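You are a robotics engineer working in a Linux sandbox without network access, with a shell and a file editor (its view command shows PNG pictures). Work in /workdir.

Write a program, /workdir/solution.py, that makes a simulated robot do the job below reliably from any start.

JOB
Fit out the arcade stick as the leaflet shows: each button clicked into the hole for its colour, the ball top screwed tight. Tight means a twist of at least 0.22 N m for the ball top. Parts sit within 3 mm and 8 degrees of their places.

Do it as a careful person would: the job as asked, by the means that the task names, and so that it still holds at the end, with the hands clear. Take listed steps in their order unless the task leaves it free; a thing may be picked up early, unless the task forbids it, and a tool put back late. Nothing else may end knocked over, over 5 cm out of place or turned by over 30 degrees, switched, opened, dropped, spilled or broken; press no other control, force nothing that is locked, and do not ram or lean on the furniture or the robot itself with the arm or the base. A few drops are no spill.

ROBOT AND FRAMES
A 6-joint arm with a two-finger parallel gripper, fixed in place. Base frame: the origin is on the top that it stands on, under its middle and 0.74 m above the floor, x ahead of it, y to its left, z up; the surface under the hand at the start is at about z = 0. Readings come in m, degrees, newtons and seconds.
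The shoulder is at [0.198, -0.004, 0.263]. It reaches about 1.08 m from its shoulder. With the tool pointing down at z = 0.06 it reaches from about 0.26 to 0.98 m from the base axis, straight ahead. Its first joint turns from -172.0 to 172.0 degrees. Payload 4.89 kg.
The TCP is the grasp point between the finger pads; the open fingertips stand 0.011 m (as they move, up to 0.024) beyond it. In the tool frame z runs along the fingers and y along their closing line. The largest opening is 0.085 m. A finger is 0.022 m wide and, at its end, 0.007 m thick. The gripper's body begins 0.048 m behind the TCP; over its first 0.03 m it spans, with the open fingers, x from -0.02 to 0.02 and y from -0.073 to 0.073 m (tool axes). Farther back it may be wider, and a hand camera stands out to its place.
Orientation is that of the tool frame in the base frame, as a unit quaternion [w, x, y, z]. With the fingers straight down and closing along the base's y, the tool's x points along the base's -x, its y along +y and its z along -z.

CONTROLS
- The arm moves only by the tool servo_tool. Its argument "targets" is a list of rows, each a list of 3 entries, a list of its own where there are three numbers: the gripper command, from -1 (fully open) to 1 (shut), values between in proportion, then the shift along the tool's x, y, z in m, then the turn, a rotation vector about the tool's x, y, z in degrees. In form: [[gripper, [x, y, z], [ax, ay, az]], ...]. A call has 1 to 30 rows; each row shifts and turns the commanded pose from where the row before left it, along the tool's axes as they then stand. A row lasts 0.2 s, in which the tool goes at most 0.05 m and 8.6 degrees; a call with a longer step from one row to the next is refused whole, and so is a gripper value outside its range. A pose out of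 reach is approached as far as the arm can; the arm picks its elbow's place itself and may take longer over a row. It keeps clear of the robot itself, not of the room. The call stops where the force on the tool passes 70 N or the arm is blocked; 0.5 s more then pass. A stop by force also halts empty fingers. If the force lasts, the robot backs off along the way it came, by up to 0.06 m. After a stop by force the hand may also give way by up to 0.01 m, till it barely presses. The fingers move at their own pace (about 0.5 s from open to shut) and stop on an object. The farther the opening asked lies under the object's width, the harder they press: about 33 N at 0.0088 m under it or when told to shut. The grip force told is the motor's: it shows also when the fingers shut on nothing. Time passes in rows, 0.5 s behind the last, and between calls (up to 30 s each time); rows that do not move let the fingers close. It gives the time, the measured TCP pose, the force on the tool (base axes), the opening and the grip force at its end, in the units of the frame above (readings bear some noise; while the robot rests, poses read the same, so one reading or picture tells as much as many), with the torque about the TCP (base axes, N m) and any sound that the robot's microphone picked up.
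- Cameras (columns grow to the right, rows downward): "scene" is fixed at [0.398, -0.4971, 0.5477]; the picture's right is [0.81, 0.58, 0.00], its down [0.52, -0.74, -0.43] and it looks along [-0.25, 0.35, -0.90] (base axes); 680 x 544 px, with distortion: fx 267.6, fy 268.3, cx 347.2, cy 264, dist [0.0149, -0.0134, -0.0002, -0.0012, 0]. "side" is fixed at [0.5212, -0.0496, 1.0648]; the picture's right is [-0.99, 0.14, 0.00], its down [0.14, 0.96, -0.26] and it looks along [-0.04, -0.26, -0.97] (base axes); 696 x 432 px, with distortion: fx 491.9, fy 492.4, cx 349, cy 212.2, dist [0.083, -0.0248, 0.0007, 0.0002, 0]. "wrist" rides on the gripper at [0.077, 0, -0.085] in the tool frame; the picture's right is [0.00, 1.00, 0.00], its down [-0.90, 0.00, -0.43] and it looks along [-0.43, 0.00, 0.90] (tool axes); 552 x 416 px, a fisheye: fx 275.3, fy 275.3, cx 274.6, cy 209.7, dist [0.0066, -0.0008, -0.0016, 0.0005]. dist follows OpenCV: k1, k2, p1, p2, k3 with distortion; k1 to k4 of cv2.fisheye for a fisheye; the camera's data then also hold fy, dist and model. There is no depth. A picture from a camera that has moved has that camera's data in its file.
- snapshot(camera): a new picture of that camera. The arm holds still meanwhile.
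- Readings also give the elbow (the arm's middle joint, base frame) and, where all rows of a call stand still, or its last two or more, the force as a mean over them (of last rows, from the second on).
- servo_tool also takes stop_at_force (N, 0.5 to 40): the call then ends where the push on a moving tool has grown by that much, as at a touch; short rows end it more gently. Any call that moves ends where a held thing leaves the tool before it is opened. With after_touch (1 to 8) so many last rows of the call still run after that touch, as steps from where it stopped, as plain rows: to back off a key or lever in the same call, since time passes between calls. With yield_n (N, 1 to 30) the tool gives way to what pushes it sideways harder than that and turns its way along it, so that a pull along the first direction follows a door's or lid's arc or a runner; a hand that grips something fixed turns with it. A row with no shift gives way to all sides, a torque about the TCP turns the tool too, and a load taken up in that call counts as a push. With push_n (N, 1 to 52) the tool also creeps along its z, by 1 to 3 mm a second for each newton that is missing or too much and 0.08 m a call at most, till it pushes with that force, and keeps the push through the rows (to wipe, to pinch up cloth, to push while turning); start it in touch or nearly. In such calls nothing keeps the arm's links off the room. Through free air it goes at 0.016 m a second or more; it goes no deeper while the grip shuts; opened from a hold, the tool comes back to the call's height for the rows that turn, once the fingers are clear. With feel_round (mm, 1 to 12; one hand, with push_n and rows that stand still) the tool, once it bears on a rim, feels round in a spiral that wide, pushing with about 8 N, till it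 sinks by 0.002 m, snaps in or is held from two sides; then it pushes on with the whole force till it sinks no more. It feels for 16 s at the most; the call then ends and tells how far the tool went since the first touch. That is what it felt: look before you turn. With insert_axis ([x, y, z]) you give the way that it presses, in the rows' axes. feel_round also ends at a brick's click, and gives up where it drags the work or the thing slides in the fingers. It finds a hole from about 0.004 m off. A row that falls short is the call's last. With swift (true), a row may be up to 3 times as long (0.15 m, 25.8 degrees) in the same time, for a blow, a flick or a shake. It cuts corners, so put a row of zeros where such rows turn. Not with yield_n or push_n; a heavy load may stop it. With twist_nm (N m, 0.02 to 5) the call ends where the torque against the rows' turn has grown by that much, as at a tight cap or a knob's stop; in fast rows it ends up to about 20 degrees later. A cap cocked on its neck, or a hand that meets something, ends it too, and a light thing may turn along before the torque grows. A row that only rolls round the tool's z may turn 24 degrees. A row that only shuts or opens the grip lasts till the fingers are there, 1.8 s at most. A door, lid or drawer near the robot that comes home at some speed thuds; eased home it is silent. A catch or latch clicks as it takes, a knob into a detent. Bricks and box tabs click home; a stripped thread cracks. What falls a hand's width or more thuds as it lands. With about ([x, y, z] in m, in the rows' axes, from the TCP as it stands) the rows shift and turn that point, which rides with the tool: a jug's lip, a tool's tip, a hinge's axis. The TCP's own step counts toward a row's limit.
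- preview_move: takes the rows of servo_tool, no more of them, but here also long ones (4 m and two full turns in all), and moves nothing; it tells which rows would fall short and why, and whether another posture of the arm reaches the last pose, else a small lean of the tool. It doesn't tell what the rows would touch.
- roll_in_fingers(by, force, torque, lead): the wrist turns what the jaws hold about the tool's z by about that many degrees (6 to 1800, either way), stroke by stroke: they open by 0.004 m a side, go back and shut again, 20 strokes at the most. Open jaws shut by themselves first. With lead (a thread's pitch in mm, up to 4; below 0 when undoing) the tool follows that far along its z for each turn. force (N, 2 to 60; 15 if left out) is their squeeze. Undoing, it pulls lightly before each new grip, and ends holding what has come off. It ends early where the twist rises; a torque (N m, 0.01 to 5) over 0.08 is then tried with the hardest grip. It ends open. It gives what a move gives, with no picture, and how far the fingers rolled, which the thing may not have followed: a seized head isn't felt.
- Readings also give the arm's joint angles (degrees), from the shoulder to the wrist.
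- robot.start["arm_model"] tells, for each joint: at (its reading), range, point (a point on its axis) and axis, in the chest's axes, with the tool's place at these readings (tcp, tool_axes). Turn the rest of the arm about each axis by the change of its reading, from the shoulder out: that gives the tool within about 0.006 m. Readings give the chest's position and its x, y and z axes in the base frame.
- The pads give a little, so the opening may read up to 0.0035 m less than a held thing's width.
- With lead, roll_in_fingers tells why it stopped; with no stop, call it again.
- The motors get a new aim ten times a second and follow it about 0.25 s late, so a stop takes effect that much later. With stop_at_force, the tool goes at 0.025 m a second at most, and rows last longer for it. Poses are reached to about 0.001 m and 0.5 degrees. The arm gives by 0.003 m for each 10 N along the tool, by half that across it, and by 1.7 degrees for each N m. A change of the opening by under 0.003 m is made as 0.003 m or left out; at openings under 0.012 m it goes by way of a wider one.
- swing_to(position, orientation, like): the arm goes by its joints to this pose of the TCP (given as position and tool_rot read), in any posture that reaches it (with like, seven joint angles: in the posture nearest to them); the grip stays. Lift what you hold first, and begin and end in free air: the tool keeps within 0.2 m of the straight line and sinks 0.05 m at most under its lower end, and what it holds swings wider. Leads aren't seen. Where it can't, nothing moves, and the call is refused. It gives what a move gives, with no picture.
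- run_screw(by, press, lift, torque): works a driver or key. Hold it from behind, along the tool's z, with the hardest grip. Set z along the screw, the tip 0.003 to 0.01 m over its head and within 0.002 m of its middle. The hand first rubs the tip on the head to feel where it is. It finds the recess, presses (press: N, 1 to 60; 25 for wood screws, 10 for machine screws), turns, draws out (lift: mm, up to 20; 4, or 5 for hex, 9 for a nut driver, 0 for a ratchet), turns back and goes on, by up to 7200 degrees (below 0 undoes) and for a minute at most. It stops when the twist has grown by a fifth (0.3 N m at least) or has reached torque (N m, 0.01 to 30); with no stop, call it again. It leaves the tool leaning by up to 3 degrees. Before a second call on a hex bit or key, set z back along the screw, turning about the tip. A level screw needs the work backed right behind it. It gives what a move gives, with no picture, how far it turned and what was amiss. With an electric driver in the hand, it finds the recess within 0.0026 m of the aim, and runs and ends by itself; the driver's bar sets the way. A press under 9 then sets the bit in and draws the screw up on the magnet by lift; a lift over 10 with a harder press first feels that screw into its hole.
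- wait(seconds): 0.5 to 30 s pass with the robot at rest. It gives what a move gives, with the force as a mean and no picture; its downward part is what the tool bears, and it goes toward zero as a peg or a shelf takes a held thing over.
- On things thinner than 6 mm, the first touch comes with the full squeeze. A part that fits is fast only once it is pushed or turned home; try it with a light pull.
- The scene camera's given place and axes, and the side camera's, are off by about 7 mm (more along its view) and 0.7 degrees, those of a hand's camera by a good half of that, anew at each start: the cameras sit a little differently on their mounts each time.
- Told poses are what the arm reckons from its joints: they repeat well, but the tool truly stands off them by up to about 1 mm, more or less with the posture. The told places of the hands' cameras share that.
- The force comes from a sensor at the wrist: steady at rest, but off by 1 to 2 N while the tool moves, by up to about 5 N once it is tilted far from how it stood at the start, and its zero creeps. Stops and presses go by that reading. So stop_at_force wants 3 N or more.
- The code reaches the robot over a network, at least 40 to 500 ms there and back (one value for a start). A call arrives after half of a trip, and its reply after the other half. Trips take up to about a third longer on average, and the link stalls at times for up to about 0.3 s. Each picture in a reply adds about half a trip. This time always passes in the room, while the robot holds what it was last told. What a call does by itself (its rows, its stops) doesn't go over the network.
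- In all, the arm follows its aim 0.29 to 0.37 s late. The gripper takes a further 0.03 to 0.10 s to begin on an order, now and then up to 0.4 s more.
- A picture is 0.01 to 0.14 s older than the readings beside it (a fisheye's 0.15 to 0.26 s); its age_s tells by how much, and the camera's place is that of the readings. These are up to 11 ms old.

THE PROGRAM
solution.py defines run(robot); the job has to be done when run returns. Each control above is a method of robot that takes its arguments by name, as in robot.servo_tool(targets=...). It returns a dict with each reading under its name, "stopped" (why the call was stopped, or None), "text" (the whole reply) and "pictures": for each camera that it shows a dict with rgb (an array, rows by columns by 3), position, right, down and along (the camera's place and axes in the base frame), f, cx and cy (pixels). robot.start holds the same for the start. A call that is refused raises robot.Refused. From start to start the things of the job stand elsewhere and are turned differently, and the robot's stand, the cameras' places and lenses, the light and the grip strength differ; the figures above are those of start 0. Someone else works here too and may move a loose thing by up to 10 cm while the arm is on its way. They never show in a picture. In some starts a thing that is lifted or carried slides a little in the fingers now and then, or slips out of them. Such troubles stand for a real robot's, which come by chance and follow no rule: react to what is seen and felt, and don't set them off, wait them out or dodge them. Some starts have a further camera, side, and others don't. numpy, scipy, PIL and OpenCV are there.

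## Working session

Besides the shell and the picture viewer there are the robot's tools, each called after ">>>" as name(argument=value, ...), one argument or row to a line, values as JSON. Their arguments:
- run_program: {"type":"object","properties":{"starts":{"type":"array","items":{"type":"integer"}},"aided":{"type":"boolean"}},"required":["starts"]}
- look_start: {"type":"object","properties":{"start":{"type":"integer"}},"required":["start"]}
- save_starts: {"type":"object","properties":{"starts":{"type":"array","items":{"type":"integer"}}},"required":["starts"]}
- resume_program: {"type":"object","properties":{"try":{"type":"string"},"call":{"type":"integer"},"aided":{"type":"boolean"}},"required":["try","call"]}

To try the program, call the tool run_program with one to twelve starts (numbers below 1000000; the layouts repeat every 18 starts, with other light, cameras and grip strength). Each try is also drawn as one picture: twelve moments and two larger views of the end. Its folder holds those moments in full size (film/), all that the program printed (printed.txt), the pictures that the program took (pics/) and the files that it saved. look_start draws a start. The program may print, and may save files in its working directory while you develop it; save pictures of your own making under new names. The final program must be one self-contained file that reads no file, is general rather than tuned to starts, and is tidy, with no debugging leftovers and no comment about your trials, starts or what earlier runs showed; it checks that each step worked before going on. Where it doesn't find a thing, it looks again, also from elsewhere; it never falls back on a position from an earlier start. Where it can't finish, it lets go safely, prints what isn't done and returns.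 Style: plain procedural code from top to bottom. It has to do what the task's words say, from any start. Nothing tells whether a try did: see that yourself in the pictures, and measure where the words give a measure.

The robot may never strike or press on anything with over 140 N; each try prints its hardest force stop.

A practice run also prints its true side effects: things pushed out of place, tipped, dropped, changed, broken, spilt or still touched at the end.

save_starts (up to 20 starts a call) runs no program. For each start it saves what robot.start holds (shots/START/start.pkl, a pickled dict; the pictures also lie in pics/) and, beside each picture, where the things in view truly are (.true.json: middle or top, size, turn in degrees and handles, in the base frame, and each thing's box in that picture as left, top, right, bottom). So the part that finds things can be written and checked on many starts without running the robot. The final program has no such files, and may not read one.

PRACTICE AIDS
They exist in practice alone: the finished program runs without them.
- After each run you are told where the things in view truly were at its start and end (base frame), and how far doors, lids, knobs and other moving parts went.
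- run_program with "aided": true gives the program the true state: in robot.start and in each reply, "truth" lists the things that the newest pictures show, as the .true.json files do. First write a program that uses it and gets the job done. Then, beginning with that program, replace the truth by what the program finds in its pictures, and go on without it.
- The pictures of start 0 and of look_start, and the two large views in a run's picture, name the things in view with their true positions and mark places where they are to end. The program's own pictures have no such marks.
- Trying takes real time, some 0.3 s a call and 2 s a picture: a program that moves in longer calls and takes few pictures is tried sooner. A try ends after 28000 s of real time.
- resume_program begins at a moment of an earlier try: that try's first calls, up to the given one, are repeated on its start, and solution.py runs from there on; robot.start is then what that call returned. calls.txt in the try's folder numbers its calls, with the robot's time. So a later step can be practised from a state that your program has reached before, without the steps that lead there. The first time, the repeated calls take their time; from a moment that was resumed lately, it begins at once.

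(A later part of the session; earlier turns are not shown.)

```bash
cd /workdir && wc -l src/*.py && cat src/1_const.py src/2_arm.py src/3_move.py
```

```text
  112 src/1_const.py
  131 src/2_arm.py
  146 src/3_move.py
  109 src/4_camera.py
  154 src/5_case.py
  255 src/6_parts.py
  173 src/7_hand.py
  153 src/8_fit.py
 1233 total
"""Fits out the arcade stick: back row of buttons, front row, shaft sleeve, dust washer, ball top.

Lengths are in metres. The kit frame has its origin on the table under the middle of the case,
x toward the buttons' end of the case, y toward the leaflet and z up.
"""
from types import SimpleNamespace

import cv2
import numpy as np
from scipy.optimize import least_squares
from scipy.spatial.transform import Rotation

UP = np.array([0.0, 0.0, 1.0])

# The kit, in the kit frame. The holes are listed in the leaflet's order.
MAT_Z, RAIL_Z, PANEL_Z = 0.008, 0.023, 0.060
BOARD_HALF, CASE_HALF, RAIL_WIDTH = (0.350, 0.145), (0.154, 0.104), 0.012
HOLE_COLOURS = ["white", "yellow", "orange", "red", "white", "green", "teal", "blue"]
HOLES = np.array([[113.75, 22.75, 60], [77.25, 29.75, 60], [40.75, 29.75, 60], [4.25, 15.75, 60],
                  [106.75, -17.25, 60], [70.25, -10.25, 60], [33.75, -10.25, 60], [-2.75, -24.25, 60]]) / 1000
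HOLE_RADIUS = 0.0152
SHAFT = np.array([-0.085, -0.0022, PANEL_Z])
SHAFT_HEIGHT = 0.039
STUDS = [(-0.280, 0.0, 0.016, 0.019), (-0.225, 0.075, 0.003, 0.018), (-0.225, -0.075, 0.003, 0.018)]  # x, y, radius, top
LEAFLET_FOOT, LEAFLET_HALF, LEAFLET_TOP, LEAFLET_LEAN = 0.1635, 0.210, 0.265, np.radians(28)
WALL_Y = 0.37
NEAR_STATIONS = [(0.27, 0.03), (0.0, 0.03), (-0.25, 0.03)]
FAR_STATIONS = [(-0.42, 0.15), (-0.35, -0.20), (0.0, -0.22), (0.35, -0.20), (0.48, 0.0), (0.35, 0.22), (0.1, 0.12), (-0.1, 0.12)]

# What goes where, in the leaflet's order: kind, colour, and the place of the part's reference point once it is fitted.
STEPS = [("button", colour, hole + 0.002 * UP) for colour, hole in zip(HOLE_COLOURS, HOLES)]
STEPS += [("sleeve", "brass", SHAFT + 0.0145 * UP), ("washer", "white", SHAFT + 0.002 * UP), ("ball", "red", SHAFT + 0.044 * UP)]
TIGHT = 0.22

# The parts are solids of revolution, from `low` to `high` about a reference point and within `span` of it.
# `pieces` are their convex pieces as (radius, height) lists. The pads close on the axis at the height `grip`,
# which then lies one of `depths` behind the fingertips. A grasp may lean by `lean` degrees to fit the part at once.
BALL_RADIUS, WASHER_BORE = 0.0175, 0.0073
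SHAPES = {
    "button": SimpleNamespace(radius=0.0165, low=-0.024, high=0.007, span=0.027, grip=0.0, depths=(0.005, 0.0015), lean=20, pieces=[
        [(0.0120, -0.0239), (0.0146, -0.0206), (0.0147, -0.0010)],
        [(0.0165, -0.0010), (0.0165, 0.0011), (0.0155, 0.0021)],
        [(0.0122, 0.0020), (0.0122, 0.0051), (0.0095, 0.0067), (0.0040, 0.0071)]]),
    "sleeve": SimpleNamespace(radius=0.007, low=-0.0145, high=0.0145, span=0.016, grip=0.007, depths=(0.006, 0.003), lean=0, pieces=[
        [(0.0064, -0.0146), (0.0064, 0.0146)]]),
    "washer": SimpleNamespace(radius=0.019, low=-0.002, high=0.0, span=0.019, grip=-0.001, depths=(0.004, 0.0003), lean=20, pieces=[
        [(0.019, -0.0002), (0.019, 0.0)]]),
    "ball": SimpleNamespace(radius=BALL_RADIUS, low=-0.0152, high=BALL_RADIUS, span=BALL_RADIUS, grip=0.0, depths=(0.009, 0.005), lean=0, pieces=[
        [(BALL_RADIUS * np.cos(a), BALL_RADIUS * np.sin(a)) for a in np.radians(np.arange(-85, 90, 10))]]),
}
# Hue, its spread and the least saturation of each colour but white.
HUES = {"red": (1, 14, 0.55), "orange": (25, 12, 0.62), "yellow": (50, 14, 0.58), "brass": (56, 15, 0.43),
        "green": (119, 20, 0.40), "teal": (178, 18, 0.50), "blue": (224, 20, 0.48)}

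# The robot.
SHOULDER = np.array([0.06, 0.0, 0.263])
UPPER_ARM, FOREARM, ARM_OFFSET, WRIST_LINK, HAND_LENGTH = 0.425, 0.392, 0.134, 0.100, 0.242
JOINT_LOW = np.radians([-160, -85, 14, -55, 20, -168])
JOINT_HIGH = np.radians([160, 105, 160, 260, 160, 168])
PLATE_MIDDLE, PLATE_HALF = np.array([0.022, -0.050, 0.085]), np.array([0.143, 0.172, 0.017])
MAST = np.array([-0.08, -0.18, 0.0])
FULL_OPENING = 0.085
STAND_OFF = 0.05


class Setback(Exception):
    """Something did not go as planned; the step may be begun again."""


# ---------------------------------------------------------------- geometry

def unit(v):
    return v / np.maximum(np.linalg.norm(v, axis=-1, keepdims=True), 1e-12)


def dot(a, b):
    return np.sum(a * b, axis=-1)


def turn(axis, degrees):
    """Rotation matrices about a unit axis."""
    return Rotation.from_rotvec(np.radians(degrees)[..., None] * np.asarray(axis)).as_matrix()


def angle_between(a, b):
    return np.degrees(np.arccos(np.clip(dot(a, b), -1, 1)))


def frame_along(axis):
    """A rotation matrix whose z column is the given axis."""
    x = unit(np.cross([0.0, 1.0, 0.0] if abs(axis[1]) < 0.9 else [1.0, 0.0, 0.0], axis))
    return np.column_stack([x, np.cross(axis, x), axis])


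def tool_axes(heading, pitch=0.0):
    """Tool pointing down, looking toward `heading`; at a pitch of 25 degrees its camera looks straight down."""
    return turn(UP, heading) @ np.diag([-1.0, 1.0, -1.0]) @ turn([0, 1, 0], pitch)


def circle(count):
    a = np.linspace(0, 2 * np.pi, count, endpoint=False)
    return np.column_stack([np.cos(a), np.sin(a), np.zeros(count)])


def from_kit(kit, points):
    return np.asarray(points) @ turn(UP, kit.heading).T + kit.origin


def to_kit(kit, points):
    return (np.asarray(points) - kit.origin) @ turn(UP, kit.heading)


# ---------------------------------------------------------------- the arm and what it must keep clear of

def joints_for(p, axes):
    """Joint angles (elbow up) for tool poses; NaN where a pose is out of reach or of a joint's range."""
    x, z = axes[..., 0], axes[..., 2]
    w = p - HAND_LENGTH * z - SHOULDER
    with np.errstate(invalid="ignore"):
        q1 = np.arctan2(w[..., 1], w[..., 0]) - np.arcsin(ARM_OFFSET / np.hypot(w[..., 0], w[..., 1]))
        ahead = np.stack([np.cos(q1), np.sin(q1), 0 * q1], -1)
        side = np.cross(UP, ahead)
        link = unit(np.cross(z, side))
        v = w - WRIST_LINK * link
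        out, high = dot(v, ahead), v[..., 2]
        q3 = np.arccos((out ** 2 + high ** 2 - UPPER_ARM ** 2 - FOREARM ** 2) / (2 * UPPER_ARM * FOREARM))
        q2 = np.arctan2(out, high) - np.arctan2(FOREARM * np.sin(q3), UPPER_ARM + FOREARM * np.cos(q3))
        q4 = q2 + q3 + np.arctan2(link[..., 2], dot(link, ahead))
        q5 = np.arccos(np.clip(dot(z, side), -1, 1))
    q6 = np.arctan2(-dot(x, np.cross(z, link)), -dot(x, link))
    return np.stack([q1, q2, q3, q4, q5, q6], -1)


def within_range(q, slack=0.0):
    return np.all((q > JOINT_LOW - slack) & (q < JOINT_HIGH + slack), axis=-1)


def arm_at(q):
    """Tool pose, and the places of the arm's joints, for joint angles."""
    q1, q2, q3, q4, q5, q6 = (q[..., i, None] for i in range(6))
    ahead = np.concatenate([np.cos(q1), np.sin(q1), 0 * q1], -1)
    side = np.cross(UP, ahead)
    elbow = SHOULDER + UPPER_ARM * (np.sin(q2) * ahead + np.cos(q2) * UP)
    wrist1 = elbow + FOREARM * (np.sin(q2 + q3) * ahead + np.cos(q2 + q3) * UP)
    link = np.cos(q4 - q2 - q3) * ahead + np.sin(q4 - q2 - q3) * UP
    wrist2 = wrist1 + ARM_OFFSET * side
    wrist3 = wrist2 + WRIST_LINK * link
    z = np.cos(q5) * side + np.sin(q5) * np.cross(side, link)
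    x = -np.cos(q6) * link - np.sin(q6) * np.cross(z, link)
    return SimpleNamespace(p=wrist3 + HAND_LENGTH * z, axes=np.stack([x, np.cross(z, x), z], -1), side=side,
                           elbow=elbow, wrist1=wrist1, wrist2=wrist2, wrist3=wrist3, link=link)


def tip_reach(opening):
    """How far the fingertips stand beyond the TCP."""
    return np.interp(opening, [0, 0.014, 0.033, 0.045, 0.060, 0.085], [0.0243, 0.0243, 0.0233, 0.0218, 0.019, 0.011])


def hand_balls(opening):
    """The hand as balls (x, y, z, radius) in the tool frame; the bulkier members include a margin."""
    tip, half = tip_reach(opening), opening / 2
    balls = []
    for s in (-1, 1):
        for x in (-0.009, -0.003, 0.003, 0.009):
            balls += [(x, s * (half + y), tip - z, 0.002) for y in (0.002, 0.0058) for z in (0.002, 0.009, 0.018)]
        for x in (-0.006, 0.006):
            balls += [(x, s * (half + 0.007), tip - 0.028, 0.007), (x, s * (half + 0.009), tip - 0.041, 0.010)]
        for x in (-0.009, 0.009):
            for t in (0, 1 / 3, 2 / 3, 1):
                balls.append((x, s * ((1 - t) * (half + 0.021) + t * 0.060), (1 - t) * (tip - 0.050) - t * 0.088, 0.014))
        balls += [(0, s * 0.018, z, 0.023) for z in (-0.068, -0.095)]
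        balls += [(-0.042, s * 0.010, z, 0.017) for z in (-0.104, -0.122)]
    balls += [(0, 0, z, 0.046) for z in (-0.135, -0.165, -0.200)]
    balls += [(0.081, 0, -0.109, 0.028), (0.052, 0, -0.125, 0.014)]
    return np.array(balls)


def box_distance(points, middle, half):
    d = np.abs(points - middle) - half
    return np.linalg.norm(np.maximum(d, 0), axis=-1) + np.minimum(d.max(-1), 0)


def rod_distance(points, start, axis, length, radius):
    """Distance to a solid cylinder."""
    v = points - start
    along = dot(v, axis)
    outward = np.sqrt(np.maximum(dot(v, v) - along ** 2, 0)) - radius
    endward = np.abs(along - length / 2) - length / 2
    return np.hypot(np.maximum(outward, 0), np.maximum(endward, 0)) + np.minimum(np.maximum(outward, endward), 0)


def leaflet_distance(leaflet, local):
    v = (local - leaflet.origin) @ turn(UP, leaflet.heading)
    front = v[..., 2] * np.sin(LEAFLET_LEAN) - v[..., 1] * np.cos(LEAFLET_LEAN)
    d = np.stack([np.abs(v[..., 0]) - leaflet.half, front, v[..., 2] - LEAFLET_TOP], -1)
    return np.maximum(np.linalg.norm(np.maximum(d[..., :2], 0), axis=-1) + np.minimum(d[..., :2].max(-1), 0), d[..., 2])


def room_distance(job, points, ignore=()):
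    """Distance from points to the nearest thing: table, kit, leaflet, wall, robot stand and loose parts."""
    local = to_kit(job.kit, points)
    folded = np.abs(local)
    d = [local[..., 2], WALL_Y - local[..., 1], leaflet_distance(job.leaflet, local) - 0.004,
         box_distance(local, 0, [*BOARD_HALF, MAT_Z]), box_distance(local, 0, [*CASE_HALF, PANEL_Z]),
         box_distance(folded, [BOARD_HALF[0] - RAIL_WIDTH / 2, 0, 0], [RAIL_WIDTH / 2, BOARD_HALF[1], RAIL_Z]),
         box_distance(points, PLATE_MIDDLE, PLATE_HALF) - 0.002,
         rod_distance(points, SHOULDER * [1, 1, 0], UP, 0.34, 0.080), rod_distance(points, MAST, UP, 1.2, 0.04)]
    d += [rod_distance(local, np.array([x, y, 0]), UP, top, radius) for x, y, radius, top in STUDS]
    if "shaft" not in ignore:
        d.append(rod_distance(local, SHAFT, UP, SHAFT_HEIGHT, 0.006))
    for part in job.parts:
        if not any(part is other for other in ignore):
            shape = SHAPES[part.kind]
            if part.measured and part.kind != "ball":
                d.append(rod_distance(points, part.p + shape.low * part.axis, part.axis, shape.high - shape.low, shape.radius))
            else:
                d.append(np.linalg.norm(points - part.p, axis=-1) - (shape.radius if part.measured else shape.radius + 0.008))
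    return np.min(d, axis=0)


def clearance(job, p, axes, opening, ignore=(), load=None):
    """Smallest gap between the robot and the room for each tool pose; -1 where the arm cannot take the pose.

    `load` holds further balls that ride with the tool.
    """
    p, axes = np.reshape(p, (-1, 3)), np.reshape(axes, (-1, 3, 3))
    gap = np.full(len(p), -1.0)
    q = joints_for(p, axes)
    balls = hand_balls(opening) if load is None else np.vstack([hand_balls(opening), load])
    for chunk in np.array_split(np.flatnonzero(within_range(q, 1e-3)), len(p) // 500 + 1):
        arm = arm_at(q[chunk])
        hand = p[chunk, None] + balls[:, :3] @ axes[chunk].transpose(0, 2, 1)
        links = np.stack([arm.wrist3, arm.wrist3 - 0.025 * arm.axes[..., 2], arm.wrist2, arm.wrist2 - 0.025 * arm.link,
                          arm.wrist1, arm.wrist1 - 0.02 * arm.side, 0.75 * arm.wrist1 + 0.25 * arm.elbow,
                          0.5 * (arm.wrist1 + arm.elbow)], 1)
        upper = rod_distance(hand, (SHOULDER + 0.138 * arm.side)[:, None] - 0.07 * unit(arm.elbow - SHOULDER)[:, None],
                             unit(arm.elbow - SHOULDER)[:, None], UPPER_ARM + 0.14, 0.075)
        fore = rod_distance(hand, arm.elbow[:, None], unit(arm.wrist1 - arm.elbow)[:, None], FOREARM + 0.04, 0.05)
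        hand_gap = np.minimum(room_distance(job, hand, ignore), np.minimum(upper, fore)) - balls[:, 3]
        gap[chunk] = np.minimum(hand_gap.min(1), room_distance(job, links, ignore).min(1) - 0.065)
    return gap


# ---------------------------------------------------------------- moving

def note_reading(job, reading):
    """Keeps a reply's readings; after a stop the arm's aim is wherever it got to."""
    job.reading = reading
    w, x, y, z = reading["tool_rot"]
    job.p, job.axes = np.array(reading["position"]), Rotation.from_quat([x, y, z, w]).as_matrix()
    job.heard += " " + str(reading.get("heard", ""))
    job.stopped = reading["stopped"] or next((key for key in reading if key.startswith("out of reach")), None)
    if job.stopped:
        aim_here(job)


def aim_here(job):
    job.aim_p, job.aim_axes = job.p, job.axes


def rows_for(job, poses, p, axes):
    rows = []
    for next_p, next_axes in poses:
        rows.append([job.grip, ((next_p - p) @ axes).tolist(),
                     Rotation.from_matrix(axes.T @ next_axes).as_rotvec(degrees=True).tolist()])
        p, axes = next_p, next_axes
    return rows


def follow(job, poses, **options):
    """Leads the tool through poses, a row for each. Tells whether it got to the last."""
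    for first in range(0, len(poses), 30):
        some = poses[first:first + 30]
        rows = rows_for(job, some, job.aim_p, job.aim_axes)
        job.aim_p, job.aim_axes = some[-1]
        note_reading(job, job.robot.servo_tool(targets=rows, **options))
        if job.stopped:
            return False
    return True


def stand_still(job, rows=1, **options):
    return follow(job, [(job.aim_p, job.aim_axes)] * rows, **options)


def set_opening(job, opening):
    grip = float(np.clip(1 - 2 * opening / FULL_OPENING, -1, 1))
    if abs(grip - job.grip) > 1e-6:
        job.grip = grip
        stand_still(job)


def eased(steps):
    """Fractions of a way that starts and ends gently and never goes faster than 1 / steps a row."""
    ramp = np.array([0.3, 0.65])
    speeds = np.concatenate([ramp, np.ones(max(0, int(np.ceil(steps - 1.9)))), ramp[::-1]])
    return np.cumsum(speeds) / speeds.sum()


def line(p0, axes0, p1, axes1, step=0.03):
    spin = Rotation.from_matrix(axes0.T @ axes1).as_rotvec()
    steps = max(np.linalg.norm(p1 - p0) / step, np.degrees(np.linalg.norm(spin)) / 8)
    return [(p0 + t * (p1 - p0), axes0 @ Rotation.from_rotvec(t * spin).as_matrix()) for t in eased(steps)]


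def arc(p0, axes0, p1, axes1):
    """Poses on the way that turns all joints evenly; None if an end is out of reach."""
    q0, q1 = joints_for(p0, axes0), joints_for(p1, axes1)
    if np.isnan(q0 + q1).any():
        return None
    fine = arm_at(np.linspace(q0, q1, 21))
    spins = Rotation.from_matrix(fine.axes[:-1].transpose(0, 2, 1) @ fine.axes[1:]).magnitude()
    steps = 20 * max(np.linalg.norm(np.diff(fine.p, axis=0), axis=1).max() / 0.042, np.degrees(spins.max()) / 8.2)
    way = arm_at(q0 + eased(steps)[:, None] * (q1 - q0))
    return list(zip(way.p, way.axes))


def move_straight(job, p, axes=None, step=0.03, **options):
    way = line(job.aim_p, job.aim_axes, p, job.aim_axes if axes is None else axes, step)
    return follow(job, way + way[-1:], **options)


def feel_to(job, p, force=4.0):
    """Goes slowly toward p and stops at a touch. Tells whether the way was free."""
    return move_straight(job, p, step=0.005, stop_at_force=force)


def settle(job, p, axes):
    """Trims the tool, in free air, onto a pose."""
    for _ in range(3):
        if np.linalg.norm(job.p - p) < 0.0003:
            return
        aim_here(job)
        follow(job, line(job.p, job.axes, p, axes)[1::2] + [(p, axes)])


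def way_gap(job, way, opening, ignore=(), load=None):
    return clearance(job, np.array([p for p, _ in way]), np.array([a for _, a in way]), opening, ignore, load)


def pose_aloft(p, axes, height):
    """A pose above p with the tool pointing down, in easy reach and with about the same wrist angle."""
    flat = (p - SHOULDER) * [1, 1, 0]
    aloft = SHOULDER * [1, 1, 0] + unit(flat) * np.clip(np.linalg.norm(flat), 0.36, 0.80) + UP * max(height, p[2])
    q = joints_for(aloft, tool_axes(0))
    q[5] = np.clip(np.nan_to_num(joints_for(p, axes)[5]), JOINT_LOW[5], JOINT_HIGH[5])
    return aloft, arm_at(q).axes


def plan_travel(job, p, axes):
    """Stretches of a way to a pose that keep clear of everything known; None if there is none."""
    here, goal = (job.aim_p, job.aim_axes), (p, axes)
    opening = job.reading["opening"]
    load = None if job.held is None else np.array([[*job.held.offset, SHAPES[job.held.kind].span]])
    ignore = () if job.held is None else (job.held,)
    first, last = way_gap(job, [here, goal], opening, ignore, load)
    routes = [[goal]]
    for height in (0.14, 0.20, 0.27, 0.34):
        raised = [(np.array([*end[:2], max(end[2], height)]), end_axes) for end, end_axes in (here, goal)]
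        aloft = [pose_aloft(*here, height), pose_aloft(*goal, height)]
        routes += [[raised[0], goal], [raised[1], goal], raised + [goal], [aloft[0], goal], [aloft[1], goal], aloft + [goal]]
    best, best_margin = None, -0.012
    for route in routes:
        stretches = [arc(*a, *b) for a, b in zip([here] + route, route)]
        if any(stretch is None for stretch in stretches):
            continue
        way = sum(stretches, [])
        places = np.array([q for q, _ in way])
        wanted = np.minimum.reduce([np.full(len(way), 0.02),
                                    first + 0.15 * np.linalg.norm(places - here[0], axis=1),
                                    last + 0.15 * np.linalg.norm(places - p, axis=1)])
        margin = np.min(way_gap(job, way, opening, ignore, load) - wanted)
        if margin > best_margin:
            best, best_margin = stretches, margin
        if margin > -0.002:
            break
    return best


def travel(job, p, axes):
    """Goes through free air to a pose. Tells whether it got there."""
    aim_here(job)
    stretches = plan_travel(job, p, axes)
    if stretches is None:
        return False
    stretches[-1] += [(p, axes)]
    return all(follow(job, stretch) for stretch in stretches)
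```

```bash
cd /workdir && cat src/4_camera.py src/5_case.py
```

```text
# ---------------------------------------------------------------- pictures

def make_view(picture):
    left, _, right = np.linalg.svd(np.column_stack([picture["right"], picture["down"], picture["along"]]))
    rgb = np.ascontiguousarray(picture["rgb"][..., :3]).astype(np.float32) / 255
    return SimpleNamespace(rgb=rgb, light=rgb ** 2.2, maps={}, p=np.array(picture["position"]), axes=left @ right,
                           focal=np.array([picture["f"], picture.get("fy", picture["f"])]),
                           centre=np.array([picture["cx"], picture["cy"]]),
                           dist=np.append(picture.get("dist", []), np.zeros(5)), fisheye=picture.get("model") == "fisheye")


def place_camera(view, mount):
    """Corrects a wrist view's told place and axes by what is known of the camera's mount."""
    view.p = view.told_p + mount.offset + view.tool_axes @ mount.shift
    view.axes = view.told_axes @ Rotation.from_rotvec(mount.spin).as_matrix()
    return view


def unhidden(view):
    """An image that is 1 where the wrist camera sees the room, and 0 on the hand and outside the lens's circle."""
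    free = np.zeros(view.rgb.shape[:2], np.uint8)
    cv2.circle(free, view.centre.astype(int), int(1.02 * view.focal[0]), 1, -1)
    balls = hand_balls(view.opening)
    balls = balls[balls[:, 0] < 0.02]
    middles = view.tool_p + balls[:, :3] @ view.tool_axes.T
    for middle, radius in zip(middles, balls[:, 3] + 0.002):
        outline = middle + radius * circle(12) @ frame_along(unit(middle - view.p)).T
        cv2.fillConvexPoly(free, project(view, outline).astype(np.int32), 0)
    return cv2.morphologyEx(free, cv2.MORPH_OPEN, np.ones((25, 25))).astype(np.float32)


def look(job):
    """A picture from the wrist camera. The camera's told place also gives the steadiest reading of the tool's place."""
    view = make_view(job.robot.snapshot(camera="wrist")["pictures"]["wrist"])
    view.told_p, view.told_axes = view.p, view.axes
    view.tool_p, view.tool_axes, view.opening = job.p, job.axes, job.reading["opening"]
    view.free = unhidden(place_camera(view, job.mount))
    job.p = view.told_p + job.mount.offset - job.axes @ job.mount.eye
    return view


def project(view, points):
    v = (points - view.p) @ view.axes
    k = view.dist
    if view.fisheye:
        r = np.hypot(v[..., 0], v[..., 1]) + 1e-12
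        t = np.arctan2(r, v[..., 2])
        flat = v[..., :2] * (t * np.polyval([k[3], k[2], k[1], k[0], 1], t * t) / r)[..., None]
    else:
        flat = np.clip(v[..., :2] / np.maximum(v[..., 2:], 1e-6), -2, 2)
        flat = flat * np.polyval([k[4], k[1], k[0], 1], np.minimum(dot(flat, flat), 3))[..., None]
    return flat * view.focal + view.centre


def rays(view, pixels):
    """Unit directions, in the base frame, of a wrist view's pixels."""
    flat = (pixels - view.centre) / view.focal
    r = np.linalg.norm(flat, axis=-1, keepdims=True) + 1e-12
    t = r
    for _ in range(4):
        t = r / np.polyval([*view.dist[3::-1], 1], t * t)
    return np.concatenate([flat / r * np.sin(t), np.cos(t)], -1) @ view.axes.T


def sample(image, pixels, smooth=False):
    """Image values at a two-dimensional array of pixel places; zero outside the image."""
    return cv2.remap(image, pixels.astype(np.float32), None, cv2.INTER_CUBIC if smooth else cv2.INTER_LINEAR)


def ramp(value, zero, one):
    return np.clip((value - zero) / (one - zero), 0, 1)


def plan_grid(middle, half, cell):
    """Points of a level square grid; columns run along x and rows along y."""
    steps = np.arange(-half, half + cell / 2, cell)
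    x, y = np.meshgrid(steps, steps)
    return np.stack([x, y, 0 * x], -1) + middle


def camera_pose(job, target, heading, pitch, distance):
    """The tool pose from which the wrist camera looks at a target."""
    axes = tool_axes(heading, pitch)
    return target - distance * (axes @ job.mount.gaze) - axes @ job.mount.eye, axes


def in_sight(job, eyes, target, ignore=()):
    """For each eye: is the line to the target free of known things?"""
    along = target + unit(eyes - target)[:, None] * np.linspace(0.012, 0.16, 16)[:, None]
    return room_distance(job, along, ignore).min(1) > 0.008


def go_and_look(job, target, distances, pitches, earlier=(), ignore=()):
    """Looks at a target from a free station close at hand, from another side than the earlier views. None if there is none."""
    poses = [camera_pose(job, target, heading, pitch, distance)
             for heading in range(0, 360, 20) for pitch in pitches for distance in distances]
    p, axes = np.array([pose[0] for pose in poses]), np.array([pose[1] for pose in poses])
    eyes = p + axes @ job.mount.eye
    cost = np.abs(joints_for(p, axes) - joints_for(job.p, job.axes)).max(1) - 3.0 * in_sight(job, eyes, target, ignore)
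    cost += np.tile(np.add.outer(0.5 * np.arange(len(pitches)), 0.7 * np.arange(len(distances))).ravel(), 18)
    for view in earlier:
        cost += 6 * ramp(angle_between(unit(eyes - target), unit(view.p - target)), 55, 0)
    cost[clearance(job, p, axes, job.reading["opening"]) < 0.015] = np.inf
    for i in np.argsort(cost)[:5]:
        if np.isfinite(cost[i]) and travel(job, p[i], axes[i]):
            return look(job)
    return None


# ---------------------------------------------------------------- finding the case and calibrating the wrist camera

def board_guesses(pictures):
    """Likely middles of the green board, best first."""
    grid = plan_grid(np.array([0.0, 0.0, MAT_Z]), 1.3, 0.01)
    green, seen = np.zeros(grid.shape[:2], np.float32), np.zeros(grid.shape[:2], np.float32)
    for picture in pictures:
        view = make_view(picture)
        hue, saturation, value = cv2.split(cv2.cvtColor(cv2.blur(view.rgb, (3, 3)), cv2.COLOR_RGB2HSV))
        pixels = project(view, grid)
        green += sample(ramp(np.abs(hue - 135), 45, 35) * ramp(saturation, 0.15, 0.25) * ramp(value, 0.08, 0.15), pixels)
        seen += sample(ramp(value, 0.08, 0.15), pixels)
    green /= np.maximum(seen, 1)
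    best = np.full(green.shape, -np.inf)
    for heading in range(0, 180, 10):
        x, y, _ = np.moveaxis(np.abs(plan_grid(np.zeros(3), 0.45, 0.01) @ turn(UP, heading)), -1, 0)
        on_board, on_case = (x < BOARD_HALF[0]) & (y < BOARD_HALF[1]), (x < CASE_HALF[0]) & (y < CASE_HALF[1])
        pattern = np.where(on_case, -1.0, np.where(on_board, 1.0, -0.5 * ((x < 0.40) & (y < 0.20))))
        best = np.maximum(best, cv2.filter2D(green, -1, pattern.astype(np.float32), borderType=cv2.BORDER_CONSTANT))
    guesses = []
    while best.max() > 100 and len(guesses) < 3:
        guesses.append(grid[np.unravel_index(best.argmax(), best.shape)])
        best[np.linalg.norm(grid - guesses[-1], axis=-1) < 0.3] = 0
    return guesses


def match_holes(view, middle, half, headings):
    """The kit frame whose eight holes best match dark discs in a view, and how clear the match is."""
    cell = 0.0015
    grid = plan_grid(middle, half + 0.14, cell)
    shade = np.log(sample(view.rgb.mean(2), project(view, grid)) + 0.05)
    r = np.linalg.norm(plan_grid(np.zeros(3), 0.021, cell), axis=-1)
    disc, ring = (r < 0.0135).astype(np.float32), ((r > 0.0165) & (r < 0.020)).astype(np.float32)
    dark = np.clip(cv2.filter2D(shade, -1, ring / ring.sum() - disc / disc.sum()), -0.2, 1.5)
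    dark = np.sign(dark) * np.sqrt(np.abs(dark))
    edge, best, kit = round(0.14 / cell), -np.inf, None
    size = len(grid) - 2 * edge
    for heading in headings:
        shifts = np.round(HOLES @ turn(UP, heading).T / cell).astype(int) + edge
        score = np.mean([dark[j:j + size, i:i + size] for i, j, _ in shifts], axis=0)
        if score.max() > best:
            j, i = np.unravel_index(score.argmax(), score.shape)
            best, kit = score.max(), SimpleNamespace(origin=grid[j + edge, i + edge] - PANEL_Z * UP, heading=float(heading))
    return kit, best


def find_case(job):
    """Looks for the case where the fixed cameras suggest, then all round the robot."""
    fixed = [picture for name, picture in job.robot.start["pictures"].items() if name != "wrist"]
    bearing = np.degrees(np.arctan2(job.p[1], job.p[0]))
    sweep = [turn(UP, a) @ [0.55, 0, 0] for a in sorted(range(-105, 106, 35), key=lambda a: abs(a - bearing))]
    move_straight(job, np.array([*job.p[:2], 0.36]))
    for place in board_guesses(fixed) + sweep:
        flat = place * [1, 1, 0]
        above = unit(flat) * np.clip(np.linalg.norm(flat) - 0.05, 0.40, 0.65) + 0.36 * UP
        nearest = min(np.linalg.norm((job.p + t * (above - job.p))[:2]) for t in np.linspace(0, 1, 11))
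        way = (line if nearest > 0.36 else arc)(job.aim_p, job.aim_axes, above, job.aim_axes)
        follow(job, way + way[-1:])
        kit, score = match_holes(look(job), flat + PANEL_Z * UP, 0.25, np.arange(0, 360, 3))
        if score > 0.65:
            return kit
    raise Setback("the case was not found")


def hole_edges(view, kit, holes, reach):
    """Pixels on the rims of empty holes, with the index of the hole for each."""
    offsets = np.linspace(-reach, reach, 41)
    spokes = circle(32)[:, None] * (HOLE_RADIUS + offsets)[:, None]
    pixels = project(view, from_kit(kit, HOLES[holes, None, None] + spokes)).reshape(-1, len(offsets), 2)
    rise = cv2.blur(np.gradient(sample(view.light.mean(2), pixels, smooth=True), axis=1), (5, 1))
    peak = rise.argmax(1)
    good = (peak > 0) & (peak < len(offsets) - 1) & (rise.max(1) > 0.15 * np.median(rise.max(1)))
    good &= sample(view.free, pixels).min(1) > 0.5
    return pixels[np.arange(len(peak)), peak][good], np.repeat(holes, 32)[good]


def rim_misses(view, kit, pixels, holes):
    """How far outside their holes' rims the pixels' rays meet the panel."""
    direction = rays(view, pixels)
    hits = view.p + direction * ((kit.origin[2] + PANEL_Z - view.p[2]) / direction[:, 2:])
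    return np.linalg.norm(to_kit(kit, hits) - HOLES[holes], axis=1) - HOLE_RADIUS


def fit_mount(views, kit, gaze):
    """Fits the kit frame and the camera's mount to the holes in several views. Also gives the typical miss in pixels."""
    offset, eye = np.split(np.linalg.lstsq(np.vstack([np.hstack([np.eye(3), -view.tool_axes]) for view in views]),
                                           np.concatenate([view.tool_p - view.told_p for view in views]), rcond=None)[0], 2)
    mount = SimpleNamespace(eye=eye, gaze=gaze, offset=offset)

    def unpack(x):
        mount.shift, mount.spin = x[:3], x[3:6]
        for view in views:
            place_camera(view, mount)
        return SimpleNamespace(origin=kit.origin + x[6:9], heading=kit.heading + np.degrees(x[9]))

    def misses(x, edges):
        frame = unpack(x)
        rims = [(rim_misses(view, frame, *edge) - x[10]) * view.focal[0] / np.linalg.norm(view.p - from_kit(frame, HOLES[6]))
                for view, edge in zip(views, edges)]
        return np.concatenate([np.concatenate(rims) / 0.3, x[:3] / 0.004, x[3:6] / 0.007])

    x = np.zeros(11)
    unpack(x)
    seen = [match_holes(view, from_kit(kit, PANEL_Z * UP), 0.03, kit.heading + np.arange(-4, 4.1, 1))[0] for view in views]
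    edges = [hole_edges(view, own, np.arange(8), 0.004) for view, own in zip(views, seen)]
    for reach in (0.003, 0.002, 0.0015, None):
        fit = least_squares(misses, x, args=(edges,), loss="soft_l1", x_scale=1e-3)
        x = fit.x
        if reach:
            edges = [hole_edges(view, unpack(x), np.arange(8), reach) for view in views]
    return unpack(x), mount, np.median(np.abs(fit.fun)) * 0.3


def calibrate(job, overviews):
    """Views the holes from several sides to learn where the case stands and how the camera sits on the hand."""
    views = list(overviews)
    for distance in (0.21, 0.24, 0.19):
        stations = []
        for i in range(8):
            target = from_kit(job.kit, HOLES.mean(0) + [0.04 * (i % 3 - 1), 0, 0])
            poses = [camera_pose(job, target, job.kit.heading + 45 * i, pitch, distance) for pitch in np.roll([-15, 25], i)]
            stations += [pose for pose in poses if clearance(job, *pose, FULL_OPENING)[0] > 0.015][:1]
        stations.sort(key=lambda station: joints_for(*station)[5], reverse=bool(joints_for(job.p, job.axes)[5] > 0))
        for station in stations:
            if travel(job, *station):
                views.append(look(job))
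        if len(views) >= len(overviews) + 4:
            kit, mount, miss = fit_mount(views, job.kit, job.mount.gaze)
            if miss < 0.5:
                job.kit, job.mount = kit, mount
                return
    raise Setback("the case could not be measured")


def find_leaflet(job, view):
    """Finds the leaflet's foot by the step from wood to paper along its lower edges; keeps the old one if unclear."""
    pale = 1 - cv2.cvtColor(cv2.blur(view.rgb, (3, 3)), cv2.COLOR_RGB2HSV)[..., 1]
    slope = np.array([0, np.sin(LEAFLET_LEAN), np.cos(LEAFLET_LEAN)])
    foot = np.linspace(-0.2, 0.2, 21)[:, None] * [1, 0, 0]
    sides = np.vstack([np.linspace(0.005, 0.07, 6)[:, None] * slope + [s * LEAFLET_HALF, 0, 0] for s in (-1, 1)])
    inward = np.vstack([np.tile(slope, (len(foot), 1)), -np.sign(sides) * [1, 0, 0]]) * 0.004
    outline = np.vstack([foot, sides])
    x, y = np.meshgrid(np.arange(-0.16, 0.161, 0.004), np.arange(0.13, 0.25, 0.003))
    origins = np.column_stack([x.ravel(), y.ravel(), np.zeros(x.size)])
    best = 0.12
    for heading in np.arange(-15, 15.1, 1.5):
        inner, outer = (sample(pale, project(view, from_kit(job.kit, origins[:, None] + points @ turn(UP, heading).T)))
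                        for points in (outline + inward, outline - inward))
        score = np.minimum(inner - outer, 0.4).mean(1)
        if score.max() > best:
            best, job.leaflet = score.max(), SimpleNamespace(origin=origins[score.argmax()], heading=heading, half=LEAFLET_HALF)
    return best
```

```bash
cd /workdir && cat src/6_parts.py
```

```text
# ---------------------------------------------------------------- measuring the loose parts

def likeness(view, colour):
    """An image that is near 1 where a view shows the colour."""
    if colour not in view.maps:
        hue, saturation, value = cv2.split(cv2.cvtColor(cv2.GaussianBlur(view.rgb, (0, 0), 0.7), cv2.COLOR_RGB2HSV))
        if colour == "white":
            like = ramp(saturation, 0.24, 0.14) * ramp(value, 0.15, 0.45)
        else:
            middle, width, least = HUES[colour]
            tint = ramp(np.abs((hue - middle + 180) % 360 - 180), width + 5, width - 4)
            like = tint * ramp(saturation, least - 0.08, least + 0.08) * ramp(value, 0.04, 0.1)
            brightest = cv2.dilate(cv2.blur(like * value, (3, 3)), np.ones((15, 15)))
            gloss = tint * ramp(saturation, 0.1, 0.2) * ramp(value / (brightest + 1e-3), 0.9, 1.05)
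            like = np.maximum(like, gloss * ramp(cv2.blur(like, (11, 11)), 0.08, 0.16))
        view.maps[colour] = (like * view.free).astype(np.float32)
    return view.maps[colour]


def surface(kind, p, axis):
    """Points on each convex piece of a part."""
    return [p + np.vstack([radius * circle(40) + height * UP for radius, height in piece]) @ frame_along(axis).T
            for piece in SHAPES[kind].pieces]


def outline(view, kind, p, axis):
    """Points of a part that lie on its silhouette, their pixels, and the outward directions in the picture."""
    hulls = []
    for points in surface(kind, p, axis):
        pixels = project(view, points)
        order = cv2.convexHull(pixels.astype(np.float32), returnPoints=False)[:, 0]
        order = np.append(order, order[0])
        sides = np.diff(pixels[order], axis=0)
        hulls.append((points[order], pixels[order], unit(sides[:, ::-1] * [1, -1]), np.linalg.norm(sides, axis=1)))
    found = []
    for hull in hulls:
        points, _, normals, lengths = hull
        place = np.interp(np.linspace(0, lengths.sum(), 64, endpoint=False), np.append(0, np.cumsum(lengths)), np.arange(len(points)))
        i = place.astype(int)
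        points, normals = points[i] + (place - i)[:, None] * (points[i + 1] - points[i]), normals[i]
        pixels = project(view, points)
        outside = np.ones(len(pixels), bool)
        for other in hulls:
            if other is not hull:
                outside &= (pixels @ other[2].T - dot(other[1][:-1], other[2])).max(1) > 0.1
        found.append(np.hstack([points, pixels, normals])[outside])
    if kind == "washer":
        points = p + WASHER_BORE * circle(24) @ frame_along(axis).T
        pixels = project(view, points)
        found.append(np.hstack([points, pixels, unit(project(view, p) - pixels)]))
    return np.split(np.vstack(found), [3, 5], axis=1)


def edge_evidence(view, colour, pixels, normals, reach):
    """Along each normal, in half pixels to either side: how much it looks like the part's edge, and how steep the light is."""
    steps = np.arange(-2 * reach - 6, 2 * reach + 7) / 2
    places = pixels[:, None] + steps[:, None] * normals[:, None]
    beside = normals[:, None, ::-1] * [1, -1]
    light = np.mean([sample(view.light, places + k * beside, smooth=True) for k in (-1, 0, 1)], axis=0).clip(0)
    shade = np.log(light + 0.01)
    change = shade[:, 7:-5] - shade[:, 5:-7]
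    change = np.linalg.norm(change - 0.6 * change.mean(2, keepdims=True), axis=2)
    like = np.cumsum(sample(likeness(view, colour), places), axis=1)
    inner, outer = (like[:, 6:-6] - like[:, :-12]) / 6, (like[:, 11:-1] - like[:, 5:-7]) / 6
    evidence = 0.5 * (inner - outer) + change / (change + 0.12) * (1 - 0.7 * outer)
    steep = np.linalg.norm(light[:, 7:-5] - light[:, 5:-7], axis=2)
    return evidence, steep, sample(view.free, places).min(1) > 0.5


def peak_places(values):
    """For each row: where its peak lies, in pixels from the middle, and whether it lies inside the row."""
    top = values.argmax(1)
    i = np.clip(top, 1, values.shape[1] - 2)
    before, peak, after = (values[np.arange(len(i)), i + k] for k in (-1, 0, 1))
    between = np.clip(0.5 * (after - before) / (2 * peak - before - after + 1e-9), -1, 1)
    return (i + between - values.shape[1] // 2) / 2, top == i


def fit_outline(views, kind, colour, p, axis, slack, frame=np.eye(3), reaches=(8, 6, 4, 3, 2, 2)):
    """Moves a part's model until its silhouettes lie on the edges in the views.

    `slack` tells how far it may be expected to shift along (m) and turn about (rad) the axes of `frame`.
    """
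    moved = np.zeros(6)
    for reach in reaches:
        normal_matrix, pull = np.diag(1 / np.square(slack)), -moved / np.square(slack)
        for view in views:
            points, pixels, normals = outline(view, kind, p, axis)
            evidence, steep, seen = edge_evidence(view, colour, pixels, normals, reach)
            near = np.exp(-np.linspace(-1, 1, evidence.shape[1]) ** 2 / 3)
            miss, inside = peak_places(near * (evidence if reach > 2 else steep))
            weight = seen * inside * evidence.max(1).clip(0) ** 2 / (1 + (miss / (0.3 * reach)) ** 2) / 0.5
            motions = np.stack([0 * points + column for column in frame.T] + [np.cross(column, points - p) for column in frame.T])
            slopes = dot(project(view, points + 1e-5 * motions) - pixels, normals) / 1e-5
            normal_matrix, pull = normal_matrix + (slopes * weight) @ slopes.T, pull + (slopes * weight) @ miss
        step = np.linalg.solve(normal_matrix, pull)
        moved += step
        p, axis = p + frame @ step[:3], Rotation.from_rotvec(frame @ step[3:]).apply(axis)
    scores = []
    for view in views:
        evidence, steep, seen = edge_evidence(view, colour, *outline(view, kind, p, axis)[1:], 2)
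        agreement = evidence[:, 2:-2].max(1) / (1 + peak_places(steep)[0] ** 2)
        scores.append(agreement[seen].sum() / max(seen.sum(), 12))
    return SimpleNamespace(kind=kind, colour=colour, p=p, axis=axis, score=np.mean(scores), least=min(scores))


def floor_height(job, points):
    """The height of the table, the mat or the panel under points."""
    flat = np.abs(to_kit(job.kit, points)[..., :2])
    return job.kit.origin[2] + np.where((flat < CASE_HALF).all(-1), PANEL_Z, np.where((flat < BOARD_HALF).all(-1), MAT_Z, 0))


def clear_view(job, view, points):
    """For points: is nothing of the case or the leaflet in front of them, nor the leaflet right behind?"""
    eye, local = to_kit(job.kit, view.p), to_kit(job.kit, points)
    fall = (local - eye) / np.maximum(eye[2] - local[..., 2:], 1e-3)
    at_panel = eye + fall * (eye[2] - PANEL_Z)
    behind_case = (local[..., 2] < PANEL_Z) & (np.abs(at_panel[..., :2]) < CASE_HALF).all(-1)
    heights = np.linspace(0, LEAFLET_TOP, 12)
    on_leaflet = np.min([leaflet_distance(job.leaflet, eye + fall * (eye[2] - z)) for z in heights if z < eye[2]], axis=0) < 0.002
    return ~behind_case & ~on_leaflet


def find_blobs(job, views, colours, middle, half):
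    """Patches of the colours, of about a part's size, in a square of the work top; the clearest first."""
    cell = 0.0025
    grid = plan_grid(middle, half + 0.035, cell)
    grid[..., 2] = floor_height(job, grid) + 0.018
    pixels = [project(view, grid) for view in views]
    weights = [sample(view.free, place) * clear_view(job, view, grid) * unit(view.p - grid)[..., 2].clip(0) ** 10
               / np.linalg.norm(view.p - grid, axis=-1) ** 4 for view, place in zip(views, pixels)]
    total = np.sum(weights, axis=0) + 1e-3
    r = np.linalg.norm(plan_grid(np.zeros(3), 0.035, cell), axis=-1)
    blobs = []
    for colour in colours:
        plan = np.sum([weight * sample(likeness(view, colour), place) for view, place, weight in zip(views, pixels, weights)], axis=0) / total
        kind = "sleeve" if colour == "brass" else "button"
        disc, ring = r < SHAPES[kind].radius, np.abs(r / SHAPES[kind].radius - 1.8) < 0.25
        score = cv2.filter2D(plan, -1, disc / disc.sum() - 1.5 * ring / ring.sum())
        score[np.abs(grid - middle)[..., :2].max(-1) > half] = 0
        while score.max() > 0.15:
            peak = np.unravel_index(score.argmax(), score.shape)
            blobs.append(SimpleNamespace(kind=kind, colour=colour, p=grid[peak], axis=UP, score=score[peak], measured=False, fitted=False))
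            score[np.linalg.norm(grid - grid[peak], axis=-1) < 0.027] = 0
    return sorted(blobs, key=lambda blob: -blob.score)


def overview(job, stations):
    """Pictures from high above places on the work top, given in the kit frame."""
    set_opening(job, FULL_OPENING)
    views = [go_and_look(job, from_kit(job.kit, [x, y, 0]), (0.42, 0.36, 0.30), (20, 10, 35, 50)) for x, y in stations]
    return [view for view in views if view is not None]


def list_parts(job, views, spare=0):
    """Lists the loose parts anew from overviews: for each colour, the clearest patches, as many as are still wanted."""
    parts = [part for part in job.parts if part.fitted]
    wanted = [colour for _, colour, _ in STEPS[len(parts):]]
    wanted += spare * wanted[:1]
    for blob in find_blobs(job, views, set(wanted), job.kit.origin, 0.65 if spare else 0.50):
        if blob.colour in wanted and all(np.linalg.norm(blob.p - part.p) > 0.022 for part in parts):
            wanted.remove(blob.colour)
            parts.append(blob)
    job.parts = parts


def best_fits(job, views, part, middle):
    """Fits of each kind of part with this colour, in each way it may rest, to a patch; the best first."""
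    fits = []
    for kind in {kind for kind, own, _ in STEPS if own == part.colour}:
        shape = SHAPES[kind]
        axes = {"button": [UP, -UP, *circle(8)], "sleeve": [UP, *circle(12)[:6]], "washer": [UP], "ball": []}[kind]
        for axis, give in [(UP, 1e-5)] + [(axis, 0.5) for axis in axes]:
            fit = fit_outline(views, kind, part.colour, middle - (shape.low + shape.high) / 2 * axis, axis, [0.01] * 3 + [give] * 3,
                              reaches=(12, 9, 6, 4, 3, 2, 2))
            if kind in ("sleeve", "washer") and fit.axis[2] < 0:
                fit.axis = -fit.axis
            if give < 0.1 or angle_between(fit.axis, UP) > 7:
                gap = room_distance(job, np.vstack(surface(kind, fit.p, fit.axis)), job.parts).min() * (kind in ("button", "sleeve"))
                fit.score += 0.04 * (give < 0.1) - 0.1 * ramp(abs(gap), 0.0015, 0.004)
                fits.append(fit)
    return sorted(fits, key=lambda fit: -fit.score)


def bore_direction(views, centre):
    """The direction of the ball's threaded hole, seen as a dark spot, and how clear the spot is."""
    count = 3000
    z, a = np.linspace(-1, 1, count), np.arange(count) * np.pi * (3 - np.sqrt(5))
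    directions = np.column_stack([np.sqrt(1 - z * z) * np.cos(a), np.sqrt(1 - z * z) * np.sin(a), z])
    pattern = np.vstack([0.0015 * circle(6), 0.0055 * circle(12)]) - SHAPES["ball"].low * UP
    points = centre + np.array([pattern @ frame_along(direction).T for direction in directions])
    contrast, weight = np.zeros(count), np.zeros(count)
    for view in views:
        pixels = project(view, points)
        red = np.log(sample(view.rgb[..., 0], pixels) + 0.03)
        facing = ramp(directions @ unit(view.p - centre), 0.35, 0.6) * sample(view.free, pixels).min(1)
        contrast += facing * (np.percentile(red[:, 6:], 20, axis=1) - red[:, :6].mean(1))
        weight += facing
    contrast /= np.maximum(weight, 0.7)
    return directions[contrast.argmax()], contrast.max()


def measure(job, part):
    """Looks at a part from two or more sides to learn its kind, place and axis. Tells whether it is there."""
    set_opening(job, FULL_OPENING)
    views, best = [], None
    for _ in range(4):
        pitches = (-30, -10, 5, 25, 45) if best is not None and best.kind == "ball" else (-10, 5, 25, 45)
        view = go_and_look(job, part.p, (0.19, 0.23, 0.28), pitches, views, (part,))
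        blobs = [] if view is None else find_blobs(job, [view], [part.colour], part.p, 0.03)
        if not blobs:
            break
        views.append(view)
        if len(views) == 1:
            part.p, part.measured = blobs[0].p, False
            continue
        fits = best_fits(job, views, part, blobs[0].p)
        best = fits[0]
        rivals = [fit.score for fit in fits if fit.kind != best.kind or angle_between(fit.axis, best.axis) > 25]
        sure = best.least > 0.5 and best.score > max(rivals, default=0) + 0.08
        if best.kind == "ball":
            bore, clearness = bore_direction(views, best.p)
            raised = best.p[2] + SHAPES["ball"].low - floor_height(job, best.p)
            print("ball", raised, bore, clearness)  # DEV
            if clearness > 0.25:
                best.axis = -bore
            elif raised > 0.0015 or job.ball_in_doubt:
                best.axis = unit((best.p - SHOULDER) * [-1, -1, 0])
            sure = sure and len(views) > 2 and (clearness > 0.25 or raised < 0.0009)
        if sure or best.score < 0.3:
            break
    print("measure", part.colour, len(views), best and (best, np.round([fit.score for fit in fits], 2)))  # DEV
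    if best is None or best.score < 0.5 or best.least < 0.3:
        return False
    part.kind, part.p, part.axis, part.measured = best.kind, best.p, best.axis, True
    return True


def find_part(job, kind, colour):
    """A loose part of this kind and colour, freshly measured. Searches ever more widely."""
    searches = [[], NEAR_STATIONS, NEAR_STATIONS + FAR_STATIONS]
    for spare, stations in zip((0, 1, 3), searches):
        if stations:
            list_parts(job, overview(job, stations), spare)
        candidates = [part for part in job.parts if part.colour == colour and not part.fitted
                      and (part.kind == kind or not part.measured)]
        candidates.sort(key=lambda part: (not part.measured, (to_kit(job.kit, part.p)[0] > 0) != (kind == "button")))
        for part in candidates:
            if not measure(job, part):
                job.parts = [other for other in job.parts if other is not part]
                if not stations:
                    break
            elif part.kind == kind:
                return part
    raise Setback(f"no {colour} {kind} was found")
```

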